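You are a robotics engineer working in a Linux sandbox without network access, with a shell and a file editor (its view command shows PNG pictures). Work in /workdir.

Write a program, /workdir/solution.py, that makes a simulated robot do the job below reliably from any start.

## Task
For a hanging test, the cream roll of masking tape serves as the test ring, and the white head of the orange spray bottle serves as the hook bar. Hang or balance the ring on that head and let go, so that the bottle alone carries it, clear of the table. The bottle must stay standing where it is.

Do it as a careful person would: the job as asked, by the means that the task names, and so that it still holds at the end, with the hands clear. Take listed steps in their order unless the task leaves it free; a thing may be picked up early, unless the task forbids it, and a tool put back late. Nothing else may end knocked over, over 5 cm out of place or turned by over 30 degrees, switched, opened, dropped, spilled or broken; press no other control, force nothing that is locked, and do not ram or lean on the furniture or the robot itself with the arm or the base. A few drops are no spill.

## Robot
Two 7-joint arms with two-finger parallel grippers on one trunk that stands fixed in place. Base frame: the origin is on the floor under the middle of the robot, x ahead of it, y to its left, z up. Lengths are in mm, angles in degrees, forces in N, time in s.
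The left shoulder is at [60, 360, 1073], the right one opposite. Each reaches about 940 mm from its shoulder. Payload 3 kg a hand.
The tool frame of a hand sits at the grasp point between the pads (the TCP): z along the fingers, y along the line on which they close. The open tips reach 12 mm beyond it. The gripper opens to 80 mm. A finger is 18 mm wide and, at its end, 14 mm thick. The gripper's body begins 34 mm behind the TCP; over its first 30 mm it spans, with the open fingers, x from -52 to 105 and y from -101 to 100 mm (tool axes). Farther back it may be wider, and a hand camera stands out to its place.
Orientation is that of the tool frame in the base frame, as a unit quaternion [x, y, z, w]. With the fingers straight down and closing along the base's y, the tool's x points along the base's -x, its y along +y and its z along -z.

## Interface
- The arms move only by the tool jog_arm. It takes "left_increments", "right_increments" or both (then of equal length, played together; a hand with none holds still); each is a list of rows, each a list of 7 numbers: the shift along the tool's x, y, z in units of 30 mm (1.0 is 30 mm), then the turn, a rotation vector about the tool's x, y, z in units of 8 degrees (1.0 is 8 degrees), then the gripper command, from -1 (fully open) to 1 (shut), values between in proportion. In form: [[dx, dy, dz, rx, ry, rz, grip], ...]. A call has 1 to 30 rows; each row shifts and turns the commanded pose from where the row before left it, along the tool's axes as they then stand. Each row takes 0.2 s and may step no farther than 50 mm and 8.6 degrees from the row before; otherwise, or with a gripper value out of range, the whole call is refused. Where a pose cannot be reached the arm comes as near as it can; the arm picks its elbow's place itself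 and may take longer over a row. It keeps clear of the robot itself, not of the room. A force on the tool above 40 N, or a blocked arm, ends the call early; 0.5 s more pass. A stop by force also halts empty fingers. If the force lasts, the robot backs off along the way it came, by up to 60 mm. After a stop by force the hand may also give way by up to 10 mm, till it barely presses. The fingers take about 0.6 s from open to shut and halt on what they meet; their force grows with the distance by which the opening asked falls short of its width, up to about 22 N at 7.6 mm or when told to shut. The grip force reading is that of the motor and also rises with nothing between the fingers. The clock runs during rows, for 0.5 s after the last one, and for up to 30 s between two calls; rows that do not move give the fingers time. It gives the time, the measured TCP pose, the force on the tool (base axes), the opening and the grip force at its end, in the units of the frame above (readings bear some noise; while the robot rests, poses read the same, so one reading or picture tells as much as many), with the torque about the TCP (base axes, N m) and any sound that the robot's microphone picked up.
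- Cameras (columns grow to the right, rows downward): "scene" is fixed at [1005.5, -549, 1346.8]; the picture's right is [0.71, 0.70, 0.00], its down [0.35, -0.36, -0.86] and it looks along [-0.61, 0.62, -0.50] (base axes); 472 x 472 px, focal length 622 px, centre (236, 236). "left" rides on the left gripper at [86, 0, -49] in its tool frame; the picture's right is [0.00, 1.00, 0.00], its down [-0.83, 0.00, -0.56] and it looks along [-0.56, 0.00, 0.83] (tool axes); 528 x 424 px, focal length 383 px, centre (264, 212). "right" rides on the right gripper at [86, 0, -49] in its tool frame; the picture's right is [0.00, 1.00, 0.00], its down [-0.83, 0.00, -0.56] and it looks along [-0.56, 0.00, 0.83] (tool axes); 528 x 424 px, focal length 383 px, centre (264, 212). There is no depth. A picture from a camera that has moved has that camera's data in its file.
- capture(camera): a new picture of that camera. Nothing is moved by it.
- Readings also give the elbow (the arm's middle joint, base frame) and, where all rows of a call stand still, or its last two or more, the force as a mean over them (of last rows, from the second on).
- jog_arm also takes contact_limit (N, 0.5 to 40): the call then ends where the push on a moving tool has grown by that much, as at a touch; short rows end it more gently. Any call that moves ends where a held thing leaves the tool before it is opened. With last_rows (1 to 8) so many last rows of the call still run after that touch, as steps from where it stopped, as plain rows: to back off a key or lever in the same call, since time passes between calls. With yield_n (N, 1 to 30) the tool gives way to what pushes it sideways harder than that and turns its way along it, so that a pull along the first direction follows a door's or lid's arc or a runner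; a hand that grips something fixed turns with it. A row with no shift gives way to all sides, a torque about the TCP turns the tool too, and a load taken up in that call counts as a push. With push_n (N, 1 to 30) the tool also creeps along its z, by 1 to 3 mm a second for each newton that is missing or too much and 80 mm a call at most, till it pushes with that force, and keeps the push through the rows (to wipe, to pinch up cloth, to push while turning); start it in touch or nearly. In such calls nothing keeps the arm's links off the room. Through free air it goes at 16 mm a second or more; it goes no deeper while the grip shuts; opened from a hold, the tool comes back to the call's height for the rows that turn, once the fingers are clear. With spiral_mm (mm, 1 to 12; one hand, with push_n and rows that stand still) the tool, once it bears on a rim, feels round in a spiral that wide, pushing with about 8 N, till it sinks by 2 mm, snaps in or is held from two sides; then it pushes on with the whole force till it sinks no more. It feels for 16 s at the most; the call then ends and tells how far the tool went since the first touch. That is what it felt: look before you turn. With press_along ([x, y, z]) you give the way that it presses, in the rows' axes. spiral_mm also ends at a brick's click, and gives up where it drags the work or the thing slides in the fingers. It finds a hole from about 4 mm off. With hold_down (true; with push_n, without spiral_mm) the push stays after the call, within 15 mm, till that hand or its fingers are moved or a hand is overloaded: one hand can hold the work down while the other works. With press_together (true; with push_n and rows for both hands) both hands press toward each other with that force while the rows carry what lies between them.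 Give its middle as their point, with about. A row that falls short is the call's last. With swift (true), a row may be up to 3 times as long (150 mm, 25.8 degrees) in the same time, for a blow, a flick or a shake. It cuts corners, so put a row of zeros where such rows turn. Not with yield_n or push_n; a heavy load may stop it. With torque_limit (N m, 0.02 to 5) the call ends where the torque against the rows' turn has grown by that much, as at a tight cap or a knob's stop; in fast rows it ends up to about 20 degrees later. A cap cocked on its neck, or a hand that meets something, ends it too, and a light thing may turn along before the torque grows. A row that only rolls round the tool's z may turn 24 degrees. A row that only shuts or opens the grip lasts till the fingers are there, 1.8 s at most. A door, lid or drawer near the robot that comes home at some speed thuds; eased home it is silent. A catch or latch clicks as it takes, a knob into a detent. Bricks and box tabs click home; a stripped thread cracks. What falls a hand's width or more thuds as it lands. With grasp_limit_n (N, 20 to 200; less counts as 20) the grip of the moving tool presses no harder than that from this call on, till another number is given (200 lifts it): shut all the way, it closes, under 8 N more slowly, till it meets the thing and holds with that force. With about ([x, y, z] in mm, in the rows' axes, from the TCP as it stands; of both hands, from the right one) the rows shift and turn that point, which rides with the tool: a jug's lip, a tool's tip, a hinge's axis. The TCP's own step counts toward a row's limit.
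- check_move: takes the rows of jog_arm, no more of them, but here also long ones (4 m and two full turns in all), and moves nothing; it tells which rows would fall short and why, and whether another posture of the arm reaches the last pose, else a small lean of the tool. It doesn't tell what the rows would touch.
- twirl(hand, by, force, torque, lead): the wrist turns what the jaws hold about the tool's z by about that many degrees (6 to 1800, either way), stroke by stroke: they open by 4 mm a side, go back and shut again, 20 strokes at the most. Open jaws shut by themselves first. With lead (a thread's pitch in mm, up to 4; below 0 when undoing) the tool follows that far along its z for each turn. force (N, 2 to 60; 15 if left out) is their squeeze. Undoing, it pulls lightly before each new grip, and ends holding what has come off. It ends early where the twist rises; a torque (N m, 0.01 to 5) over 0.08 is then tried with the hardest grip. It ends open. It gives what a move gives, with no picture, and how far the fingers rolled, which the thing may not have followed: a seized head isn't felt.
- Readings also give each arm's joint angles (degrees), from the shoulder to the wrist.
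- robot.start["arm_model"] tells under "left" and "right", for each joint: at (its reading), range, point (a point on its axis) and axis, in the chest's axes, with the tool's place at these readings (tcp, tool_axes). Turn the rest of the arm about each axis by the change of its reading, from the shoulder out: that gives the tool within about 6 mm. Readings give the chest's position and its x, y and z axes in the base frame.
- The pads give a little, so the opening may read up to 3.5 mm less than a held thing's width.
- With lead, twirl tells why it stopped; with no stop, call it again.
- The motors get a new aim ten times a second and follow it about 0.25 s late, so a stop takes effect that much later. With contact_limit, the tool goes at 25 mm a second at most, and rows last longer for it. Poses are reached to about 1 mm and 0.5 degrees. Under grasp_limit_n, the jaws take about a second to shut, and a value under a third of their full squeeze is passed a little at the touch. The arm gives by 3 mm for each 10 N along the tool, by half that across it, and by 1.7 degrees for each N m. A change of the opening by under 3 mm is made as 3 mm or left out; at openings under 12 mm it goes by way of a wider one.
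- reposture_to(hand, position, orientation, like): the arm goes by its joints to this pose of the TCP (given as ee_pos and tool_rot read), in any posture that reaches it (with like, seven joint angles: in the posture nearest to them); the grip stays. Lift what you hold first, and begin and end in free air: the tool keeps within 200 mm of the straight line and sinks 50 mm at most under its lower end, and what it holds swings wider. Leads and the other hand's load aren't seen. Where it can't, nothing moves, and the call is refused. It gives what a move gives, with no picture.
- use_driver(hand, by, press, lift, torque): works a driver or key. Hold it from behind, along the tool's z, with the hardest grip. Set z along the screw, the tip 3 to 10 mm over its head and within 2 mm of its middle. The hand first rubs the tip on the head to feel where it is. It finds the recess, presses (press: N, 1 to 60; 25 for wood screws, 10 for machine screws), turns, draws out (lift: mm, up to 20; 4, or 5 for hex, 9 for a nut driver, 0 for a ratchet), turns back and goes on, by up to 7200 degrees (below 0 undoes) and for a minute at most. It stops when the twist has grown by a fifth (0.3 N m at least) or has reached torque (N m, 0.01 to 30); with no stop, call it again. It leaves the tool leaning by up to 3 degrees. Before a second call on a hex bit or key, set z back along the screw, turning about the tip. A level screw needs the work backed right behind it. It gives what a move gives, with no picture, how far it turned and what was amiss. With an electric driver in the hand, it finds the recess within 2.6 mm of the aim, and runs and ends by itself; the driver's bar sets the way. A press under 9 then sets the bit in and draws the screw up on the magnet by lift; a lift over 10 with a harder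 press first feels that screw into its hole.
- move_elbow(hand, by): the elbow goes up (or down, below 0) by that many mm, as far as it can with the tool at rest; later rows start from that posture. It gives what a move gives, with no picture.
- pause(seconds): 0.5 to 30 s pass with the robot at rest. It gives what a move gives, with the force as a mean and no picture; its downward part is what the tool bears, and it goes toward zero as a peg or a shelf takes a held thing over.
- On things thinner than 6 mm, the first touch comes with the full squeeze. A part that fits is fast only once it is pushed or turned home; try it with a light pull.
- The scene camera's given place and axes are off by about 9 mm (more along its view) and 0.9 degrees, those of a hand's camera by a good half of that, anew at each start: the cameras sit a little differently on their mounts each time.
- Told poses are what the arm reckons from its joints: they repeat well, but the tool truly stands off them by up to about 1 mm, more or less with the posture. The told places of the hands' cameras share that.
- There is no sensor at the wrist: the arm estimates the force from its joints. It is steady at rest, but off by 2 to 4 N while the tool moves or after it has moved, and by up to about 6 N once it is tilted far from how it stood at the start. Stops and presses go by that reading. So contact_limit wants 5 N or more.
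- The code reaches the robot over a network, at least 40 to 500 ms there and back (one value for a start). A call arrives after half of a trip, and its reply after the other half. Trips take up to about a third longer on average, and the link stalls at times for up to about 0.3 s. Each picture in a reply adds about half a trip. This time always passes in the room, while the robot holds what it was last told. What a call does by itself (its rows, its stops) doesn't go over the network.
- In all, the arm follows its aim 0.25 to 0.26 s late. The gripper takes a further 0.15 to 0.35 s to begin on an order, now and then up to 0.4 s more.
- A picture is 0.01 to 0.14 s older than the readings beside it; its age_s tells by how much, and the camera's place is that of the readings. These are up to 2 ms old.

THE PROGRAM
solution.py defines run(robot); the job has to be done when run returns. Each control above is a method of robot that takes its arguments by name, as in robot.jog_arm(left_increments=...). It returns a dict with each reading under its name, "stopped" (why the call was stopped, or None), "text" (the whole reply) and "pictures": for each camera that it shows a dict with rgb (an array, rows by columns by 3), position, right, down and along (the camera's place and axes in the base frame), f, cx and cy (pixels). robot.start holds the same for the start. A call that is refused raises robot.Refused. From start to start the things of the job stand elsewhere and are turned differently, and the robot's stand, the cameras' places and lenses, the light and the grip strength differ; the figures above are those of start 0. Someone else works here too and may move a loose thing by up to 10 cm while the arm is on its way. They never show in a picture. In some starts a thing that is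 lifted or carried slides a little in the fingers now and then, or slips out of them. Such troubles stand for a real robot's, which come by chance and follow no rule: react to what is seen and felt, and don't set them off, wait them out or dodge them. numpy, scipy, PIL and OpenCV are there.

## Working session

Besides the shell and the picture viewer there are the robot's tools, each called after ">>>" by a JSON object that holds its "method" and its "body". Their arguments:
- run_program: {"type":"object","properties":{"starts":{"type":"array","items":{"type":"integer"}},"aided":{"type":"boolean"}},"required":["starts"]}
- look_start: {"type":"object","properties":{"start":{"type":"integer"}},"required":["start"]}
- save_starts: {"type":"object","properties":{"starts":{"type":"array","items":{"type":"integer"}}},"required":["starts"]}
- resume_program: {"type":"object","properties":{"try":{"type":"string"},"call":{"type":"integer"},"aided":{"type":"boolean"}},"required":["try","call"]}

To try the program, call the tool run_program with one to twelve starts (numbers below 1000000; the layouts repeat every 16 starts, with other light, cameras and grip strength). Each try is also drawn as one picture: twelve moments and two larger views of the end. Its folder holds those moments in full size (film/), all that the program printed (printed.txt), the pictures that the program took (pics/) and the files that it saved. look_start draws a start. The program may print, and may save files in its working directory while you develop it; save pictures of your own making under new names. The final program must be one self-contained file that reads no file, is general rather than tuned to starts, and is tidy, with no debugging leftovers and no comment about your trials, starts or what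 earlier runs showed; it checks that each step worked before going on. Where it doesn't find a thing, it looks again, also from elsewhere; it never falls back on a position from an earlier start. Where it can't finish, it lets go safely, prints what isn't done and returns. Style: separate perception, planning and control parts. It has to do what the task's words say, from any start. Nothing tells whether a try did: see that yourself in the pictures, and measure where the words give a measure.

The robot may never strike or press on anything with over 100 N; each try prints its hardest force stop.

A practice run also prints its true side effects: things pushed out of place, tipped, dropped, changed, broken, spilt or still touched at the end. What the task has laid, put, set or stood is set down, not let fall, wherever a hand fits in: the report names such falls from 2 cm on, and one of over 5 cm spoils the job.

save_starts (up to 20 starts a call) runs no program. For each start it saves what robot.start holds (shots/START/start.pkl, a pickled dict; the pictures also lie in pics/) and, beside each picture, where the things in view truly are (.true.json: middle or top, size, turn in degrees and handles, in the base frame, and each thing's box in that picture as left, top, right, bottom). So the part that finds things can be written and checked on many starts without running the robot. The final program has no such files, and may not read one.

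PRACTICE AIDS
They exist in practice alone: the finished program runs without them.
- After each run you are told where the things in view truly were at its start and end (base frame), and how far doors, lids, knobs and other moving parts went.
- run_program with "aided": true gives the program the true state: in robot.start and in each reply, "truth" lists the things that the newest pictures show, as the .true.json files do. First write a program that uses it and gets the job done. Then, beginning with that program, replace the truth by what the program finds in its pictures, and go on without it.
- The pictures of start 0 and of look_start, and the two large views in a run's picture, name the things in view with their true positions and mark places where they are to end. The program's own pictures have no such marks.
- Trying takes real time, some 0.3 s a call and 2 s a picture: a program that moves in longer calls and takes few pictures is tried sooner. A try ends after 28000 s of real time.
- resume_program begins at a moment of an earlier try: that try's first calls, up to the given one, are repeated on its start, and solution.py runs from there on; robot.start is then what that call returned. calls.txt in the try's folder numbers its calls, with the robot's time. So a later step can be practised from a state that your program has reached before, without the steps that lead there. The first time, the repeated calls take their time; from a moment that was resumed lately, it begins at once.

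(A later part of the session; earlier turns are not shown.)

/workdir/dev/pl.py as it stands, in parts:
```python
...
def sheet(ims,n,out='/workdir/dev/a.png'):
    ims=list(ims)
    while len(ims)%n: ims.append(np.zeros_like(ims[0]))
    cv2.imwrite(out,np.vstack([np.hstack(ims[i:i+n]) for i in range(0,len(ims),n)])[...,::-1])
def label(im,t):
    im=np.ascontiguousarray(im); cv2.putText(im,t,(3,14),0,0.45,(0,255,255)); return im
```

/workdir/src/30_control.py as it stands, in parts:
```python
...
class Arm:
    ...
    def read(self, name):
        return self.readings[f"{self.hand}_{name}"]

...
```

>>> {"method": "run_program", "body": {"starts": [39,40,41,42,43,44,45,46,47,48,49,50], "aided": true}}

```text
start 39: the program ran to its end; ended at 65 s after 35 calls; force stops 0; side effects: none; picture: runs/013_start39/film.png
truly, at the start (base frame, mm): masking tape middle [750.0, 200.0, 762.0], turned -90.0 degrees; small spray bottle middle [735.0, 8.0, 862.0], turned -90.0 degrees; small spray bottle trigger middle [735.0, 39.0, 930.0], turned to -0.0 degrees (shut 0.0, open 20.0)
truly, at the end (base frame, mm): masking tape middle [735.0, 16.0, 984.0], turned -116.0 degrees; small spray bottle middle [735.0, 8.0, 862.0], turned -90.0 degrees; small spray bottle trigger middle [735.0, 39.0, 930.0], turned to -0.0 degrees (shut 0.0, open 20.0)
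truly, parts that move: small spray bottle trigger turns from 0 (shut) to 20 (open) degrees: -0 at the start, -0 to -0 on the way, -0 at the end
0s ring [746.5 198.9 763.3] bottle [725.7  -1.5 750.8] Carry left Grasp(flipped=True, lean=0)  
  40s gauge [-5.9  0.3 25. ] tilt [-1.   0.7] true [-7.5  1.  28. ] t0
  44s gauge [-3.   0.5  0. ] tilt [-1.2  0.9] true [-1.5  1.   0. ] t0
  49s gauge [ 0.3 -0.5  0. ] tilt [-1.5  0.9] true [1.5 0.  0. ] t1
  51s gauge [ 0.2 -0.7  0. ] tilt [-1.6  0.4] true [1.5 0.  0. ] t1
Done: the roll rests on the bottle's head.
end 65s true [1.5 0.  0. ] t1

start 40: the program ran to its end; ended at 85 s after 52 calls; force stops 0; side effects: none; picture: runs/013_start40/film.png
truly, at the start (base frame, mm): masking tape middle [750.0, 100.0, 762.0], turned -90.0 degrees; small spray bottle middle [735.0, -92.0, 862.0], turned -90.0 degrees; small spray bottle trigger middle [735.0, -61.0, 930.0], turned to -0.0 degrees (shut 0.0, open 20.0)
truly, at the end (base frame, mm): masking tape middle [736.0, -85.0, 984.0], turned -85.0 degrees; small spray bottle middle [735.0, -91.0, 862.0], turned -90.0 degrees; small spray bottle trigger middle [735.0, -61.0, 930.0], turned to -0.0 degrees (shut 0.0, open 20.0)
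truly, parts that move: small spray bottle trigger turns from 0 (shut) to 20 (open) degrees: -0 at the start, -0 to -0 on the way, -0 at the end
0s ring [744.   97.2 762.8] bottle [731.  -98.2 750.3] Carry left Grasp(flipped=True, lean=0)  
Trying again: the roll slipped out of the fingers
34s ring [751.2  57.7 763. ] bottle [ 734.  -104.7  750.5] Carry left Grasp(flipped=True, lean=-10)  
  62s gauge [-1.2  1.8 25. ] tilt [-0.2  0.4] true [-4.5  2.  28. ] t1
  65s gauge [-3.7 -0.1  0. ] tilt [-0.5  0.7] true [-3.5  0.   1. ] t1
  70s gauge [-0.4 -0.3  0. ] tilt [-0.9  1.1] true [-0.5  0.   1. ] t1
  71s gauge [-1.3 -0.8  0. ] tilt [-1.4  0.1] true [-0.5 -1.   0. ] t1
Done: the roll rests on the bottle's head.
end 85s true [-0.5 -1.   0. ] t1

start 41: the program ran to its end; ended at 159 s after 95 calls; force stops 0; side effects: none; picture: runs/013_start41/film.png
truly, at the start (base frame, mm): masking tape middle [700.0, 150.0, 762.0], turned -90.0 degrees; small spray bottle middle [685.0, -42.0, 862.0], turned -90.0 degrees; small spray bottle trigger middle [685.0, -11.0, 930.0], turned to -0.0 degrees (shut 0.0, open 20.0)
truly, at the end (base frame, mm): masking tape middle [684.0, -34.0, 984.0], turned -141.0 degrees; small spray bottle middle [685.0, -42.0, 862.0], turned -90.0 degrees; small spray bottle trigger middle [685.0, -11.0, 930.0], turned to -0.0 degrees (shut 0.0, open 20.0)
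truly, parts that move: small spray bottle trigger turns from 0 (shut) to 20 (open) degrees: -0 at the start, -0 to -0 on the way, -0 at the end; left notepad cover turns from 0 (shut) to 182 (open) degrees: -0 at the start, -0 to -0 on the way, -0 at the end; right notepad cover turns from 0 (shut) to 182 (open) degrees: -0 at the start, -0 to -0 on the way, -0 at the end
0s ring [691.  146.6 721.2] bottle [688.5 -25.2 708.7] Carry left Grasp(flipped=True, lean=0)  
Trying again: the bottle is not where it was
26s ring [691.5 146.8 760.2] bottle [679.1 -49.1 747.7] Carry left Grasp(flipped=False, lean=0)  
Trying again: the roll is no longer between the fingers
45s ring [711.7 201.6 760.2] bottle [677.4 -49.1 747.7] Carry left Grasp(flipped=True, lean=0)  
Trying again: the roll is no longer where it was
60s ring [713.2 203.8 760.2] bottle [678.6 -49.1 747.7] Carry left Grasp(flipped=True, lean=10)  
Trying again: the roll slipped out of the fingers
88s ring [712.2 189.2 763.8] bottle [678.  -49.2 751.3] Carry left Grasp(flipped=False, lean=-10)  
Trying again: the roll slipped out of the fingers
114s ring [696.3 195.2 763.8] bottle [678.6 -48.9 751.3] Carry left Grasp(flipped=True, lean=-10)  
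  141s gauge [ 0.5  6.9 25. ] tilt [ 4.2 -0. ] true [ 2.5  7.  25. ] t5
  145s gauge [-0.1  0.6  0. ] tilt [-1.8  0.9] true [1.5 1.  0. ] t1
  146s gauge [-0.3  0.6  0. ] tilt [-1.7  1. ] true [1.5 1.  0. ] t1
Done: the roll rests on the bottle's head.
end 159s true [1.5 1.  0. ] t1

start 42: the program ran to its end; ended at 87 s after 49 calls; force stops 0; side effects: none; picture: runs/013_start42/film.png
truly, at the start (base frame, mm): masking tape middle [750.0, 100.0, 762.0], turned -90.0 degrees; small spray bottle middle [735.0, -92.0, 862.0], turned -90.0 degrees; small spray bottle trigger middle [735.0, -61.0, 930.0], turned to -0.0 degrees (shut 0.0, open 20.0)
truly, at the end (base frame, mm): masking tape middle [735.0, -85.0, 984.0], turned -135.0 degrees; small spray bottle middle [735.0, -92.0, 862.0], turned -90.0 degrees; small spray bottle trigger middle [735.0, -61.0, 930.0], turned to -0.0 degrees (shut 0.0, open 20.0)
truly, parts that move: small spray bottle trigger turns from 0 (shut) to 20 (open) degrees: -0 at the start, -0 to -0 on the way, -0 at the end; left notepad cover turns from 0 (shut) to 182 (open) degrees: -0 at the start, -0 to -0 on the way, -0 at the end
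0s ring [750.2 100.3 763.9] bottle [732.1 -93.4 751.4] Carry left Grasp(flipped=True, lean=0)  
Trying again: the roll is no longer between the fingers
33s ring [752.8 156.3 763.9] bottle [ 726.3 -103.8  751.4] Carry left Grasp(flipped=True, lean=0)  
  63s gauge [-9.1 11.  25. ] tilt [-1.3  0.7] true [-4.5 11.  22. ] t1
  66s gauge [ 4.2 -0.7  0. ] tilt [-1.2  0.6] true [4.5 0.  0. ] t0
  71s gauge [-0.3 -0.4  0. ] tilt [-1.1  1.1] true [0.5 0.  0. ] t1
  73s gauge [-0.7 -0.3  0. ] tilt [-1.7  0.2] true [0.5 0.  0. ] t1
Done: the roll rests on the bottle's head.
end 86s true [0.5 0.  0. ] t1

start 43: the program ran to its end; ended at 116 s after 56 calls; force stops 0; side effects: none; picture: runs/013_start43/film.png
truly, at the start (base frame, mm): masking tape middle [850.0, 0.0, 762.0], turned -90.0 degrees; small spray bottle middle [835.0, -192.0, 862.0], turned -90.0 degrees; small spray bottle trigger middle [835.0, -161.0, 930.0], turned to -0.0 degrees (shut 0.0, open 20.0)
truly, at the end (base frame, mm): masking tape middle [836.0, -181.0, 984.0], turned -77.0 degrees; small spray bottle middle [835.0, -191.0, 862.0], turned -90.0 degrees; small spray bottle trigger middle [835.0, -161.0, 930.0], turned to -0.0 degrees (shut 0.0, open 20.0)
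truly, parts that move: small spray bottle trigger turns from 0 (shut) to 20 (open) degrees: -0 at the start, -0 to -0 on the way, -0 at the end; left notepad cover turns from 0 (shut) to 182 (open) degrees: -0 at the start, -0 to -0 on the way, -0 at the end; right notepad cover turns from 0 (shut) to 182 (open) degrees: -0 at the start, -0 to -0 on the way, -0 at the end
0s ring [856.5   3.7 761.8] bottle [ 829.8 -198.9  749.3] Pull left  Hook(inset=8.0, facing=260, lean=35) [-84.7  -3.7  -0. ]
37s ring [821.5 -79.2 761.8] bottle [ 829.8 -198.9  749.3] Carry right Grasp(flipped=False, lean=0)  
  80s gauge [-0.3  2.7 25. ] tilt [6.6 0.7] true [-7.5  1.  20. ] t5
  84s gauge [-5.5 -0.8  0. ] tilt [-2.6  0.3] true [-8.5 -2.  -2. ] t4
  89s gauge [-4.6 -1.1  0. ] tilt [-2.4  0.9] true [-4.5 -2.   1. ] t3
  94s gauge [-2.4 -1.   0. ] tilt [-2.1  0.9] true [-0.5 -1.   2. ] t3
  99s gauge [ 0.4 -0.5  0. ] tilt [-1.9  1.3] true [ 3.5 -1.   2. ] t3
  101s gauge [ 3.3 -0.4  0. ] tilt [0.7 0.1] true [ 3.5 -1.   0. ] t0
Done: the roll rests on the bottle's head.
end 116s true [ 3.5 -1.   0. ] t0

start 44: the program ran to its end; ended at 92 s after 49 calls; force stops 0; side effects: none; picture: runs/013_start44/film.png
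truly, at the start (base frame, mm): masking tape middle [750.0, 50.0, 762.0], turned -90.0 degrees; small spray bottle middle [735.0, -142.0, 862.0], turned -90.0 degrees; small spray bottle trigger middle [735.0, -111.0, 930.0], turned to -0.0 degrees (shut 0.0, open 20.0)
truly, at the end (base frame, mm): masking tape middle [735.0, -134.0, 984.0], turned -118.0 degrees; small spray bottle middle [735.0, -142.0, 862.0], turned -90.0 degrees; small spray bottle trigger middle [735.0, -111.0, 930.0], turned to -0.0 degrees (shut 0.0, open 20.0)
truly, parts that move: small spray bottle trigger turns from 0 (shut) to 20 (open) degrees: -0 at the start, -0 to -0 on the way, -0 at the end; left notepad cover turns from 0 (shut) to 182 (open) degrees: -0 at the start, -0 to -0 on the way, -0 at the end; right notepad cover turns from 0 (shut) to 182 (open) degrees: -0 at the start, -0 to -0 on the way, -0 at the end
0s ring [752.7  48.4 763.1] bottle [ 735.6 -147.7  750.6] Carry right Grasp(flipped=False, lean=0)  
Trying again: the roll is no longer between the fingers
40s ring [827.5  54.6 763.1] bottle [ 735.5 -148.3  750.6] Carry left Grasp(flipped=True, lean=-10)  
  69s gauge [ 3.4  4.7 25. ] tilt [-0.5 -0.4] true [ 2.5  5.  27. ] t0
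  72s gauge [-1.1 -1.1  0. ] tilt [-1. -0.] true [-0.5 -1.   1. ] t0
  76s gauge [0.5 0.  0. ] tilt [-1.2  0.6] true [1.5 0.  0. ] t0
  78s gauge [-0.5 -0.   0. ] tilt [-1.5  0.4] true [1.5 0.  0. ] t1
Done: the roll rests on the bottle's head.
end 92s true [1.5 0.  0. ] t1

start 45: the program ran to its end; ended at 108 s after 52 calls; force stops 1, the hardest at 40 N; side effects: none; picture: runs/013_start45/film.png
truly, at the start (base frame, mm): masking tape middle [700.0, 50.0, 762.0], turned -90.0 degrees; small spray bottle middle [685.0, -142.0, 862.0], turned -90.0 degrees; small spray bottle trigger middle [685.0, -111.0, 930.0], turned to -0.0 degrees (shut 0.0, open 20.0)
truly, at the end (base frame, mm): masking tape middle [685.0, -135.0, 984.0], turned -132.0 degrees; small spray bottle middle [685.0, -141.0, 862.0], turned -90.0 degrees; small spray bottle trigger middle [685.0, -111.0, 930.0], turned to -0.0 degrees (shut 0.0, open 20.0)
truly, parts that move: small spray bottle trigger turns from 0 (shut) to 20 (open) degrees: -0 at the start, -0 to -0 on the way, -0 at the end; left notepad cover turns from 0 (shut) to 182 (open) degrees: -0 at the start, -0 to -0 on the way, -0 at the end; right notepad cover turns from 0 (shut) to 182 (open) degrees: -0 at the start, -0 to -0 on the way, -0 at the end
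0s ring [695.7  51.2 769. ] bottle [ 678.2 -158.5  756.5] Carry right Grasp(flipped=False, lean=0)  
Trying again: the fingers missed the roll's wall
42s ring [727.6 104.1 769. ] bottle [ 682.  -144.5  756.5] Carry left Grasp(flipped=True, lean=0)  
  81s gauge [-11.    1.4  25. ] tilt [-1.2 -0.3] true [-13.5   2.   28. ] t0
  85s gauge [-3.3  1.3  0. ] tilt [-1.7  0.4] true [-3.5  1.   0. ] t0
  90s gauge [ 0.5 -0.2  0. ] tilt [-1.5  0.7] true [0.5 0.  0. ] t1
  92s gauge [-0.5 -0.2  0. ] tilt [-2.1  0.1] true [-0.5  0.   0. ] t1
Done: the roll rests on the bottle's head.
end 108s true [-0.5  0.   0. ] t1

start 46: the program ran to its end; ended at 89 s after 48 calls; force stops 0; side effects: none; picture: runs/013_start46/film.png
truly, at the start (base frame, mm): masking tape middle [850.0, 50.0, 762.0], turned -90.0 degrees; small spray bottle middle [835.0, -142.0, 862.0], turned -90.0 degrees
truly, at the end (base frame, mm): masking tape middle [835.0, -133.0, 984.0], turned -83.0 degrees; small spray bottle middle [835.0, -142.0, 862.0], turned -90.0 degrees; small spray bottle trigger middle [835.0, -111.0, 930.0], turned to -0.0 degrees (shut 0.0, open 20.0)
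truly, parts that move: small spray bottle trigger turns from 0 (shut) to 20 (open) degrees: -0 at the start, -0 to -0 on the way, -0 at the end; left notepad cover turns from 0 (shut) to 182 (open) degrees: -0 at the start, -0 to -0 on the way, -0 at the end; right notepad cover turns from 0 (shut) to 182 (open) degrees: -0 at the start, -0 to -0 on the way, -0 at the end
0s ring [847.9  44.1 761.4] bottle [ 831.  -143.2  748.9] Pull left  Hook(inset=19.0, facing=60, lean=-15) [-74.2 -12.2  -0. ]
31s ring [769.6  39.2 761.4] bottle [ 831.  -143.2  748.9] Carry right Grasp(flipped=False, lean=0)  
  67s gauge [ 5.6  3.7 25. ] tilt [1.8 0.7] true [11.5  4.  30. ] t1
  71s gauge [3.3 0.2 0. ] tilt [2.4 1. ] true [5.5 1.  1. ] t1
  75s gauge [ 0.3 -0.1  0. ] tilt [1.7 1.1] true [2.5 0.  1. ] t1
  76s gauge [ 0.4 -0.1  0. ] tilt [1.5 0.5] true [2.5 0.  0. ] t0
Done: the roll rests on the bottle's head.
end 89s true [2.5 0.  0. ] t0

start 47: the program ran to its end; ended at 68 s after 37 calls; force stops 0; side effects: none; picture: runs/013_start47/film.png
truly, at the start (base frame, mm): masking tape middle [700.0, 50.0, 762.0], turned -90.0 degrees; small spray bottle middle [685.0, -142.0, 862.0], turned -90.0 degrees; small spray bottle trigger middle [685.0, -111.0, 930.0], turned to -0.0 degrees (shut 0.0, open 20.0)
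truly, at the end (base frame, mm): masking tape middle [685.0, -136.0, 984.0], turned -29.0 degrees; small spray bottle middle [685.0, -141.0, 862.0], turned -90.0 degrees; small spray bottle trigger middle [685.0, -111.0, 930.0], turned to -0.0 degrees (shut 0.0, open 20.0)
truly, parts that move: small spray bottle trigger turns from 0 (shut) to 20 (open) degrees: -0 at the start, -0 to -0 on the way, -0 at the end; left notepad cover turns from 0 (shut) to 182 (open) degrees: -0 at the start, -0 to -0 on the way, -0 at the end
0s ring [699.3  43.6 770.9] bottle [ 685.3 -146.9  758.4] Carry right Grasp(flipped=False, lean=0)  
  46s gauge [-2.5 -0.2 25. ] tilt [1.7 0.2] true [-0.5  0.  28. ] t1
  49s gauge [3.6 0.4 0. ] tilt [1.7 0.6] true [2.5 1.  1. ] t0
  54s gauge [ 1.  -0.3  0. ] tilt [1.4 1.1] true [-0.5  0.   0. ] t1
  55s gauge [ 0.8 -0.3  0. ] tilt [0.7 0.5] true [-1.5  0.   0. ] t1
Done: the roll rests on the bottle's head.
end 67s true [-1.5  0.   0. ] t1

start 48: the program ran to its end; ended at 151 s after 68 calls; force stops 0; side effects: none; picture: runs/013_start48/film.png
truly, at the start (base frame, mm): masking tape middle [700.0, 0.0, 762.0], turned -90.0 degrees; small spray bottle middle [685.0, -192.0, 862.0], turned -90.0 degrees; small spray bottle trigger middle [685.0, -161.0, 930.0], turned to -0.0 degrees (shut 0.0, open 20.0)
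truly, at the end (base frame, mm): masking tape middle [692.0, -170.0, 947.0], turned -81.0 degrees; small spray bottle middle [681.0, -196.0, 862.0], turned -85.0 degrees; small spray bottle trigger middle [678.0, -166.0, 930.0], turned to -0.0 degrees (shut 0.0, open 20.0)
truly, parts that move: small spray bottle trigger turns from 0 (shut) to 20 (open) degrees: -0 at the start, -0 to -0 on the way, -0 at the end; left notepad cover turns from 0 (shut) to 182 (open) degrees: -0 at the start, -0 to -0 on the way, -0 at the end
0s ring [694.8  -6.  770.3] bottle [ 680.  -204.1  757.8] Carry right Grasp(flipped=False, lean=0)  
Trying again: the roll is no longer between the fingers
44s ring [731.4 -64.  770.3] bottle [ 681.4 -202.   757.8] Carry right Grasp(flipped=True, lean=0)  
Trying again: the bottle has shifted
Not done: the roll does not rest on the bottle's head, as the roll was not found on the table.
end 149s true [ 18.4 -13.2 -37. ] t62

start 49: the program ran to its end; ended at 202 s after 84 calls; force stops 0; side effects: none; picture: runs/013_start49/film.png
truly, at the start (base frame, mm): masking tape middle [900.0, 50.0, 762.0], turned -90.0 degrees; small spray bottle middle [885.0, -142.0, 862.0], turned -90.0 degrees; small spray bottle trigger middle [885.0, -111.0, 930.0], turned to -0.0 degrees (shut 0.0, open 20.0)
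truly, at the end (base frame, mm): masking tape middle [885.0, -135.0, 984.0], turned -89.0 degrees; small spray bottle middle [885.0, -142.0, 862.0], turned -90.0 degrees; small spray bottle trigger middle [885.0, -111.0, 930.0], turned to -0.0 degrees (shut 0.0, open 20.0)
truly, parts that move: small spray bottle trigger turns from 0 (shut) to 20 (open) degrees: -0 at the start, -0 to -0 on the way, -0 at the end; left notepad cover turns from 0 (shut) to 182 (open) degrees: -0 at the start, -0 to -0 on the way, -0 at the end; right notepad cover turns from 0 (shut) to 182 (open) degrees: -0 at the start, -0 to -0 on the way, -0 at the end
0s ring [898.2  48.9 772.5] bottle [ 884.5 -155.4  760. ] Pull left  Hook(inset=19.0, facing=260, lean=35) [-123.9  -14.9   -0. ]
40s ring [961.   70.3 772.5] bottle [ 884.5 -155.4  760. ] Pull left  Hook(inset=47.0, facing=260, lean=47) [-156.6  -30.1   -0. ]
66s ring [958.4  70.2 772.5] bottle [ 884.5 -155.4  760. ] Pull left  Hook(inset=47.0, facing=260, lean=47) [-156.7  -30.2   -0. ]
94s ring [957.2  70.2 772.5] bottle [ 884.5 -155.4  760. ] Pull left  Hook(inset=47.0, facing=260, lean=47) [-156.7  -30.2   -0. ]
120s ring [955.9  69.5 772.5] bottle [ 884.5 -155.4  760. ] Pull left  Hook(inset=47.0, facing=260, lean=47) [-156.7  -30.1   -0. ]
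145s ring [812.4  43.4 772.5] bottle [ 884.5 -155.4  760. ] Carry right Grasp(flipped=False, lean=-20)  
  184s gauge [ 5.9 -2.5 25. ] tilt [-8.1  2.8] true [ 5.5 -2.  26. ] t9
  188s gauge [-1.  -0.4  0. ] tilt [-0.8  1.1] true [0.5 0.  1. ] t2
  189s gauge [-0.1 -0.4  0. ] tilt [-0.2  0.4] true [0.5 0.  0. ] t1
Done: the roll rests on the bottle's head.
end 202s true [0.5 0.  0. ] t1

start 50: the program ran to its end; ended at 326 s after 169 calls; force stops 0; side effects: none; picture: runs/013_start50/film.png
truly, at the start (base frame, mm): masking tape middle [800.0, 150.0, 762.0], turned -90.0 degrees; small spray bottle middle [785.0, -42.0, 862.0], turned -90.0 degrees; small spray bottle trigger middle [785.0, -11.0, 930.0], turned to -0.0 degrees (shut 0.0, open 20.0)
truly, at the end (base frame, mm): masking tape middle [786.0, -34.0, 984.0], turned -130.0 degrees; small spray bottle middle [785.0, -42.0, 862.0], turned -90.0 degrees; small spray bottle trigger middle [785.0, -11.0, 930.0], turned to -0.0 degrees (shut 0.0, open 20.0)
truly, parts that move: small spray bottle trigger turns from 0 (shut) to 20 (open) degrees: -0 at the start, -0 to -0 on the way, -0 at the end; right notepad cover turns from 0 (shut) to 182 (open) degrees: -0 at the start, -0 to -0 on the way, -0 at the end; left notepad cover turns from 0 (shut) to 182 (open) degrees: -0 at the start, -0 to -0 on the way, -0 at the end
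0s ring [801.6 150.4 766.9] bottle [785.8 -54.3 754.4] Carry left Grasp(flipped=True, lean=-10)  
Trying again: the roll is no longer where it was
28s ring [799.3 149.3 766.9] bottle [783.8 -50.3 754.4] Carry left Grasp(flipped=True, lean=0)  
Trying again: the roll slipped out of the fingers
61s ring [811.5 145.5 763.3] bottle [783.8 -50.7 750.8] Carry left Grasp(flipped=True, lean=-10)  
  94s gauge [-5.1  2.6 25. ] tilt [ 2.3 -0.3] true [-2.5  3.  25. ] t3
  98s gauge [ 4.5 -0.5  0. ] tilt [1.2 1.1] true [2.5 0.  2. ] t2
  103s gauge [ 0.4 -0.4  0. ] tilt [0.9 2. ] true [-1.5  0.   2. ] t3
  106s gauge [-14.1  -0.8   0. ] tilt [-5.8 -1.1] true [-8.5 -1.  -3. ] t5
Trying again: the bottle has shifted
120s ring [807.6 146.2 763.5] bottle [783.7 -50.6 751. ] Carry left Grasp(flipped=True, lean=0)  
Trying again: the roll slipped out of the fingers
153s ring [816.7 145.7 763.2] bottle [783.3 -50.2 750.7] Carry left Grasp(flipped=False, lean=0)  
Trying again: the roll slipped out of the fingers
185s ring [822.2 151.5 763.5] bottle [783.8 -50.2 751. ] Carry left Grasp(flipped=True, lean=-10)  
Trying again: the roll slipped out of the fingers
209s ring [819.2 143.6 763.4] bottle [783.9 -50.2 750.9] Carry left Grasp(flipped=False, lean=10)  
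Trying again: the roll slipped out of the fingers
234s ring [819.2 150.2 763.2] bottle [783.8 -50.2 750.7] Carry left Grasp(flipped=True, lean=0)  
Trying again: the roll slipped out of the fingers
267s ring [827.9 144.7 763.4] bottle [783.6 -50.4 750.9] Carry left Grasp(flipped=True, lean=-10)  
  299s gauge [ 1.1  2.7 25. ] tilt [-0.6 -0.3] true [-1.5  3.  27. ] t0
  303s gauge [-2.  -0.5  0. ] tilt [-0.9 -0. ] true [-1.5 -1.   1. ] t0
  308s gauge [ 0.2 -0.7  0. ] tilt [-1.4  0.6] true [ 0.5 -1.   0. ] t1
  311s gauge [-0.1 -0.8  0. ] tilt [-1.5 -0.2] true [ 1.5 -1.   0. ] t1
Done: the roll rests on the bottle's head.
end 326s true [ 1.5 -1.   0. ] t1
```

View /workdir/runs/013_start48/film.png

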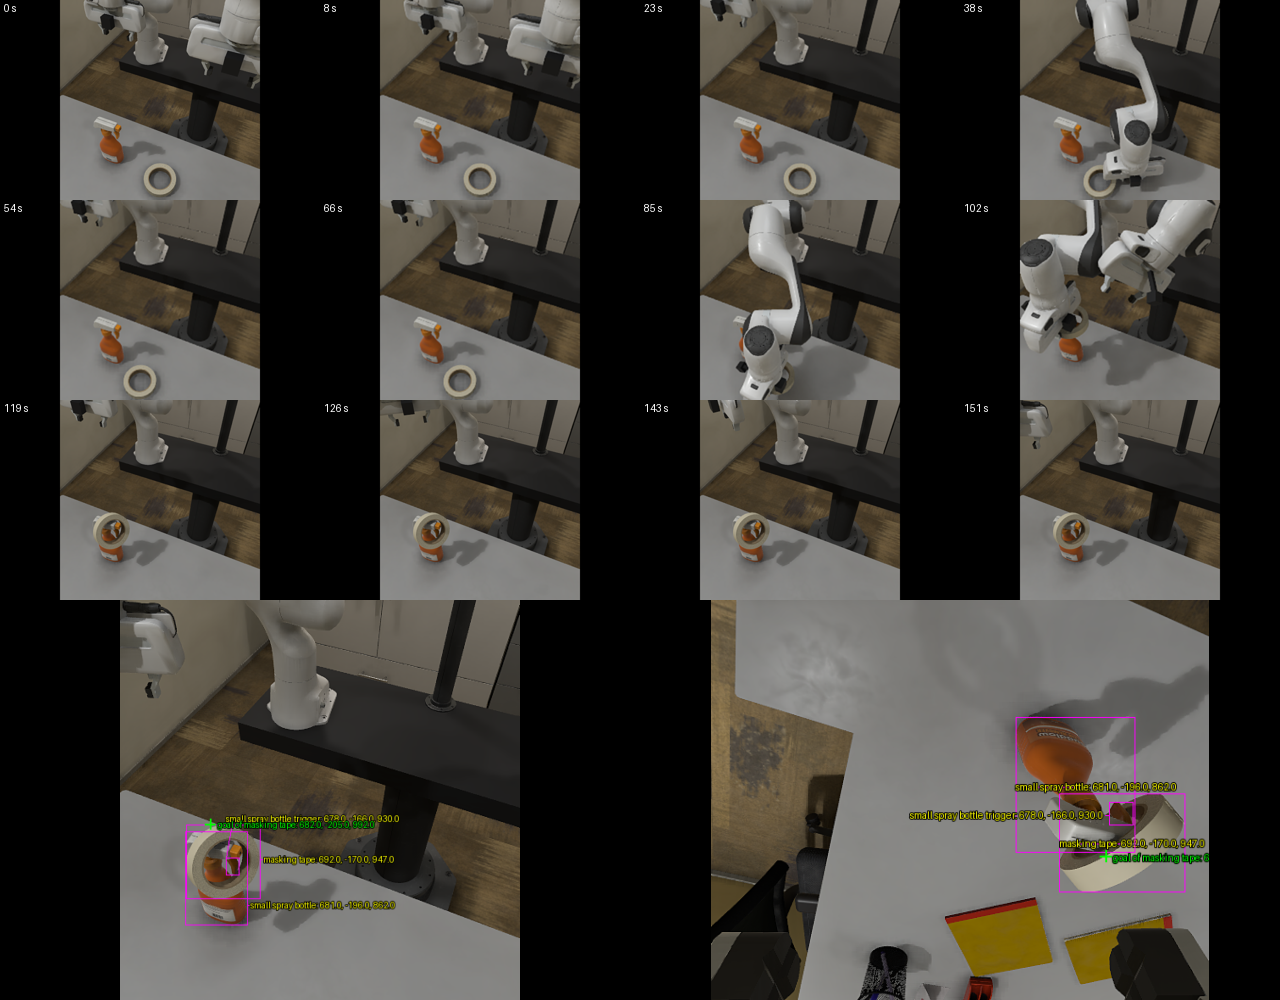

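```bash
cd /workdir && cat > dev/showlog.py <<'EOF'
exec(open('/workdir/dev/pl.py').read())
r=sys.argv[1]; L=pickle.load(open(f'runs/{r}/log.pkl','rb'))
for i,e in enumerate(L):
    t=e['truth'].get('masking tape',{}); b=e['truth'].get('small spray bottle',{})
    print(i,e['tag'],e['cam'],e['read']['time'],'ring',t.get('centre'),t.get('tilt'),'bottle',b.get('centre'),b.get('yaw'),'L',e['read']['left_ee_pos'],e['read']['left_finger_gap'],'R',e['read']['right_ee_pos'],e['read']['right_finger_gap'])
if len(sys.argv)>2:
    sheet([label(cv2.resize(np.clip(L[int(i)]['pic']['rgb']*1.4,0,255).astype(np.uint8),(528,424)),f"{i} {L[int(i)]['tag']} {L[int(i)]['cam']}") for i in sys.argv[2:]],3)
EOF
python3 dev/showlog.py 013_start48 | cut -c1-200; cat runs/013_start48/calls.txt | sed -n 20,50p
```

```text
0 look_around left 0.0 ring [700.0, 0.0, 762.0] 0 bottle [685.0, -192.0, 862.0] -90.0 L [601.6, 120.6, 1209.8] 80.0 R [451.1, -269.0, 1130.9] 80.0
1 look_around right 0.0 ring [700.0, 0.0, 762.0] 0 bottle [685.0, -192.0, 862.0] -90.0 L [601.6, 120.6, 1209.8] 80.0 R [451.1, -269.0, 1130.9] 80.0
2 look_around scene 0.0 ring [700.0, 0.0, 762.0] 0 bottle [685.0, -192.0, 862.0] -90.0 L [601.6, 120.6, 1209.8] 80.0 R [451.1, -269.0, 1130.9] 80.0
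3 look_around left 0.0 ring [700.0, 0.0, 762.0] 0 bottle [685.0, -192.0, 862.0] -90.0 L [601.6, 120.6, 1209.8] 80.0 R [451.1, -269.0, 1130.9] 80.0
4 look_around right 0.0 ring [700.0, 0.0, 762.0] 0 bottle [685.0, -192.0, 862.0] -90.0 L [601.6, 120.6, 1209.8] 80.0 R [451.1, -269.0, 1130.9] 80.0
5 look_around scene 0.0 ring [700.0, 0.0, 762.0] 0 bottle [685.0, -192.0, 862.0] -90.0 L [601.6, 120.6, 1209.8] 80.0 R [451.1, -269.0, 1130.9] 80.0
6 survey_head left 17.7 ring [700.0, 0.0, 762.0] 0 bottle [685.0, -192.0, 862.0] -90.0 L [699.9, -47.4, 1078.9] 80.0 R [460.0, -360.3, 1163.0] 80.0
7 come_over right 30.1 ring [700.0, 0.0, 762.0] 0 bottle [685.0, -192.0, 862.0] -90.0 L [459.0, 359.9, 1162.5] 80.0 R [671.1, 35.3, 892.6] 46.0
8 pick right 38.9 ring [735.0, -60.0, 762.0] 0 bottle [685.0, -192.0, 862.0] -90.0 L [459.1, 359.9, 1162.4] 80.0 R [672.8, 37.2, 770.1] 46.0
9 look_around left 43.8 ring [735.0, -60.0, 762.0] 0 bottle [685.0, -192.0, 862.0] -90.0 L [459.1, 359.9, 1162.4] 80.0 R [672.8, 36.7, 885.0] 46.0
10 look_around right 43.8 ring [735.0, -60.0, 762.0] 0 bottle [685.0, -192.0, 862.0] -90.0 L [459.1, 359.9, 1162.4] 80.0 R [672.8, 36.7, 885.0] 46.0
11 look_around scene 43.8 ring [735.0, -60.0, 762.0] 0 bottle [685.0, -192.0, 862.0] -90.0 L [459.1, 359.9, 1162.4] 80.0 R [672.8, 36.7, 885.0] 46.0
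12 survey_head left 59.5 ring [735.0, -60.0, 762.0] 0 bottle [685.0, -192.0, 862.0] -90.0 L [642.3, -26.8, 1129.1] 80.0 R [458.3, -359.0, 1161.8] 46.0
13 come_over right 71.9 ring [735.0, -60.0, 762.0] 0 bottle [685.0, -192.0, 862.0] -90.0 L [460.4, 359.4, 1163.4] 80.0 R [778.0, -66.2, 890.6] 46.0
14 pick right 80.6 ring [735.0, -60.0, 762.0] 0 bottle [679.0, -200.0, 864.0] -87.0 L [460.5, 359.6, 1163.2] 80.0 R [784.3, -64.9, 770.2] 46.0
15 gauge left 94.4 ring [683.0, -176.0, 1012.0] 0 bottle [681.0, -196.0, 862.0] -85.0 L [641.9, -27.1, 1129.0] 80.0 R [729.6, -176.9, 1018.9] 15.5
16 look_around left 105.2 ring [692.0, -170.0, 947.0] 62 bottle [681.0, -196.0, 862.0] -85.0 L [641.8, -26.9, 1129.2] 80.0 R [729.6, -177.3, 1050.8] 45.6
17 look_around right 105.2 ring [692.0, -170.0, 947.0] 62 bottle [681.0, -196.0, 862.0] -85.0 L [641.8, -26.9, 1129.2] 80.0 R [729.6, -177.3, 1050.8] 45.6
18 look_around scene 105.2 ring [692.0, -170.0, 947.0] 62 bottle [681.0, -196.0, 862.0] -85.0 L [641.8, -26.9, 1129.2] 80.0 R [729.6, -177.3, 1050.8] 45.6
19 look_around left 117.2 ring [692.0, -170.0, 947.0] 62 bottle [681.0, -196.0, 862.0] -85.0 L [460.4, 359.8, 1163.4] 80.0 R [461.2, -360.8, 1163.4] 79.6
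20 look_around right 117.2 ring [692.0, -170.0, 947.0] 62 bottle [681.0, -196.0, 862.0] -85.0 L [460.4, 359.8, 1163.4] 80.0 R [461.2, -360.8, 1163.4] 79.6
21 look_around scene 117.2 ring [692.0, -170.0, 947.0] 62 bottle [681.0, -196.0, 862.0] -85.0 L [460.4, 359.8, 1163.4] 80.0 R [461.2, -360.8, 1163.4] 79.6
22 look_around left 124.1 ring [692.0, -170.0, 947.0] 62 bottle [681.0, -196.0, 862.0] -85.0 L [459.5, 360.1, 1162.9] 80.0 R [459.8, -360.1, 1162.9] 79.6
23 look_around right 124.1 ring [692.0, -170.0, 947.0] 62 bottle [681.0, -196.0, 862.0] -85.0 L [459.5, 360.1, 1162.9] 80.0 R [459.8, -360.1, 1162.9] 79.6
24 look_around scene 124.1 ring [692.0, -170.0, 947.0] 62 bottle [681.0, -196.0, 862.0] -85.0 L [459.5, 360.1, 1162.9] 80.0 R [459.8, -360.1, 1162.9] 79.6
25 look_around left 130.9 ring [692.0, -170.0, 947.0] 62 bottle [681.0, -196.0, 862.0] -85.0 L [379.7, 359.7, 1162.8] 80.0 R [379.4, -360.1, 1162.7] 79.6
26 look_around right 130.9 ring [692.0, -170.0, 947.0] 62 bottle [681.0, -196.0, 862.0] -85.0 L [379.7, 359.7, 1162.8] 80.0 R [379.4, -360.1, 1162.7] 79.6
27 look_around scene 130.9 ring [692.0, -170.0, 947.0] 62 bottle [681.0, -196.0, 862.0] -85.0 L [379.7, 359.7, 1162.8] 80.0 R [379.4, -360.1, 1162.7] 79.6
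28 look_around left 141.5 ring [692.0, -170.0, 947.0] 62 bottle [681.0, -196.0, 862.0] -85.0 L [460.4, 360.7, 1163.2] 80.0 R [460.0, -360.5, 1163.3] 79.6
29 look_around right 141.5 ring [692.0, -170.0, 947.0] 62 bottle [681.0, -196.0, 862.0] -85.0 L [460.4, 360.7, 1163.2] 80.0 R [460.0, -360.5, 1163.3] 79.6
30 look_around scene 141.5 ring [692.0, -170.0, 947.0] 62 bottle [681.0, -196.0, 862.0] -85.0 L [460.4, 360.7, 1163.2] 80.0 R [460.0, -360.5, 1163.3] 79.6
31 look_around left 149.4 ring [692.0, -170.0, 947.0] 62 bottle [681.0, -196.0, 862.0] -85.0 L [608.8, 360.5, 1162.9] 80.0 R [609.6, -359.9, 1163.5] 79.6
32 look_around right 149.4 ring [692.0, -170.0, 947.0] 62 bottle [681.0, -196.0, 862.0] -85.0 L [608.8, 360.5, 1162.9] 80.0 R [609.6, -359.9, 1163.5] 79.6
33 look_around scene 149.4 ring [692.0, -170.0, 947.0] 62 bottle [681.0, -196.0, 862.0] -85.0 L [608.8, 360.5, 1162.9] 80.0 R [609.6, -359.9, 1163.5] 79.6
20 44.8 s capture
21 45.3 s capture
22 54.0 s jog_arm
23 59.5 s jog_arm
24 59.9 s capture
25 65.8 s jog_arm
26 71.9 s jog_arm
27 72.3 s capture
28 74.4 s jog_arm
29 79.5 s jog_arm
30 80.6 s jog_arm
31 81.0 s capture
32 83.2 s jog_arm
33 84.8 s jog_arm
34 88.8 s jog_arm
35 94.4 s jog_arm
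36 94.8 s capture
37 97.0 s pause
38 101.7 s jog_arm
39 103.4 s jog_arm
40 105.2 s jog_arm
41 105.7 s capture
42 106.2 s capture
43 106.8 s capture
44 113.3 s jog_arm
45 117.2 s jog_arm
46 117.5 s capture
47 118.1 s capture
48 118.8 s capture
49 121.7 s jog_arm
50 124.1 s jog_arm
```

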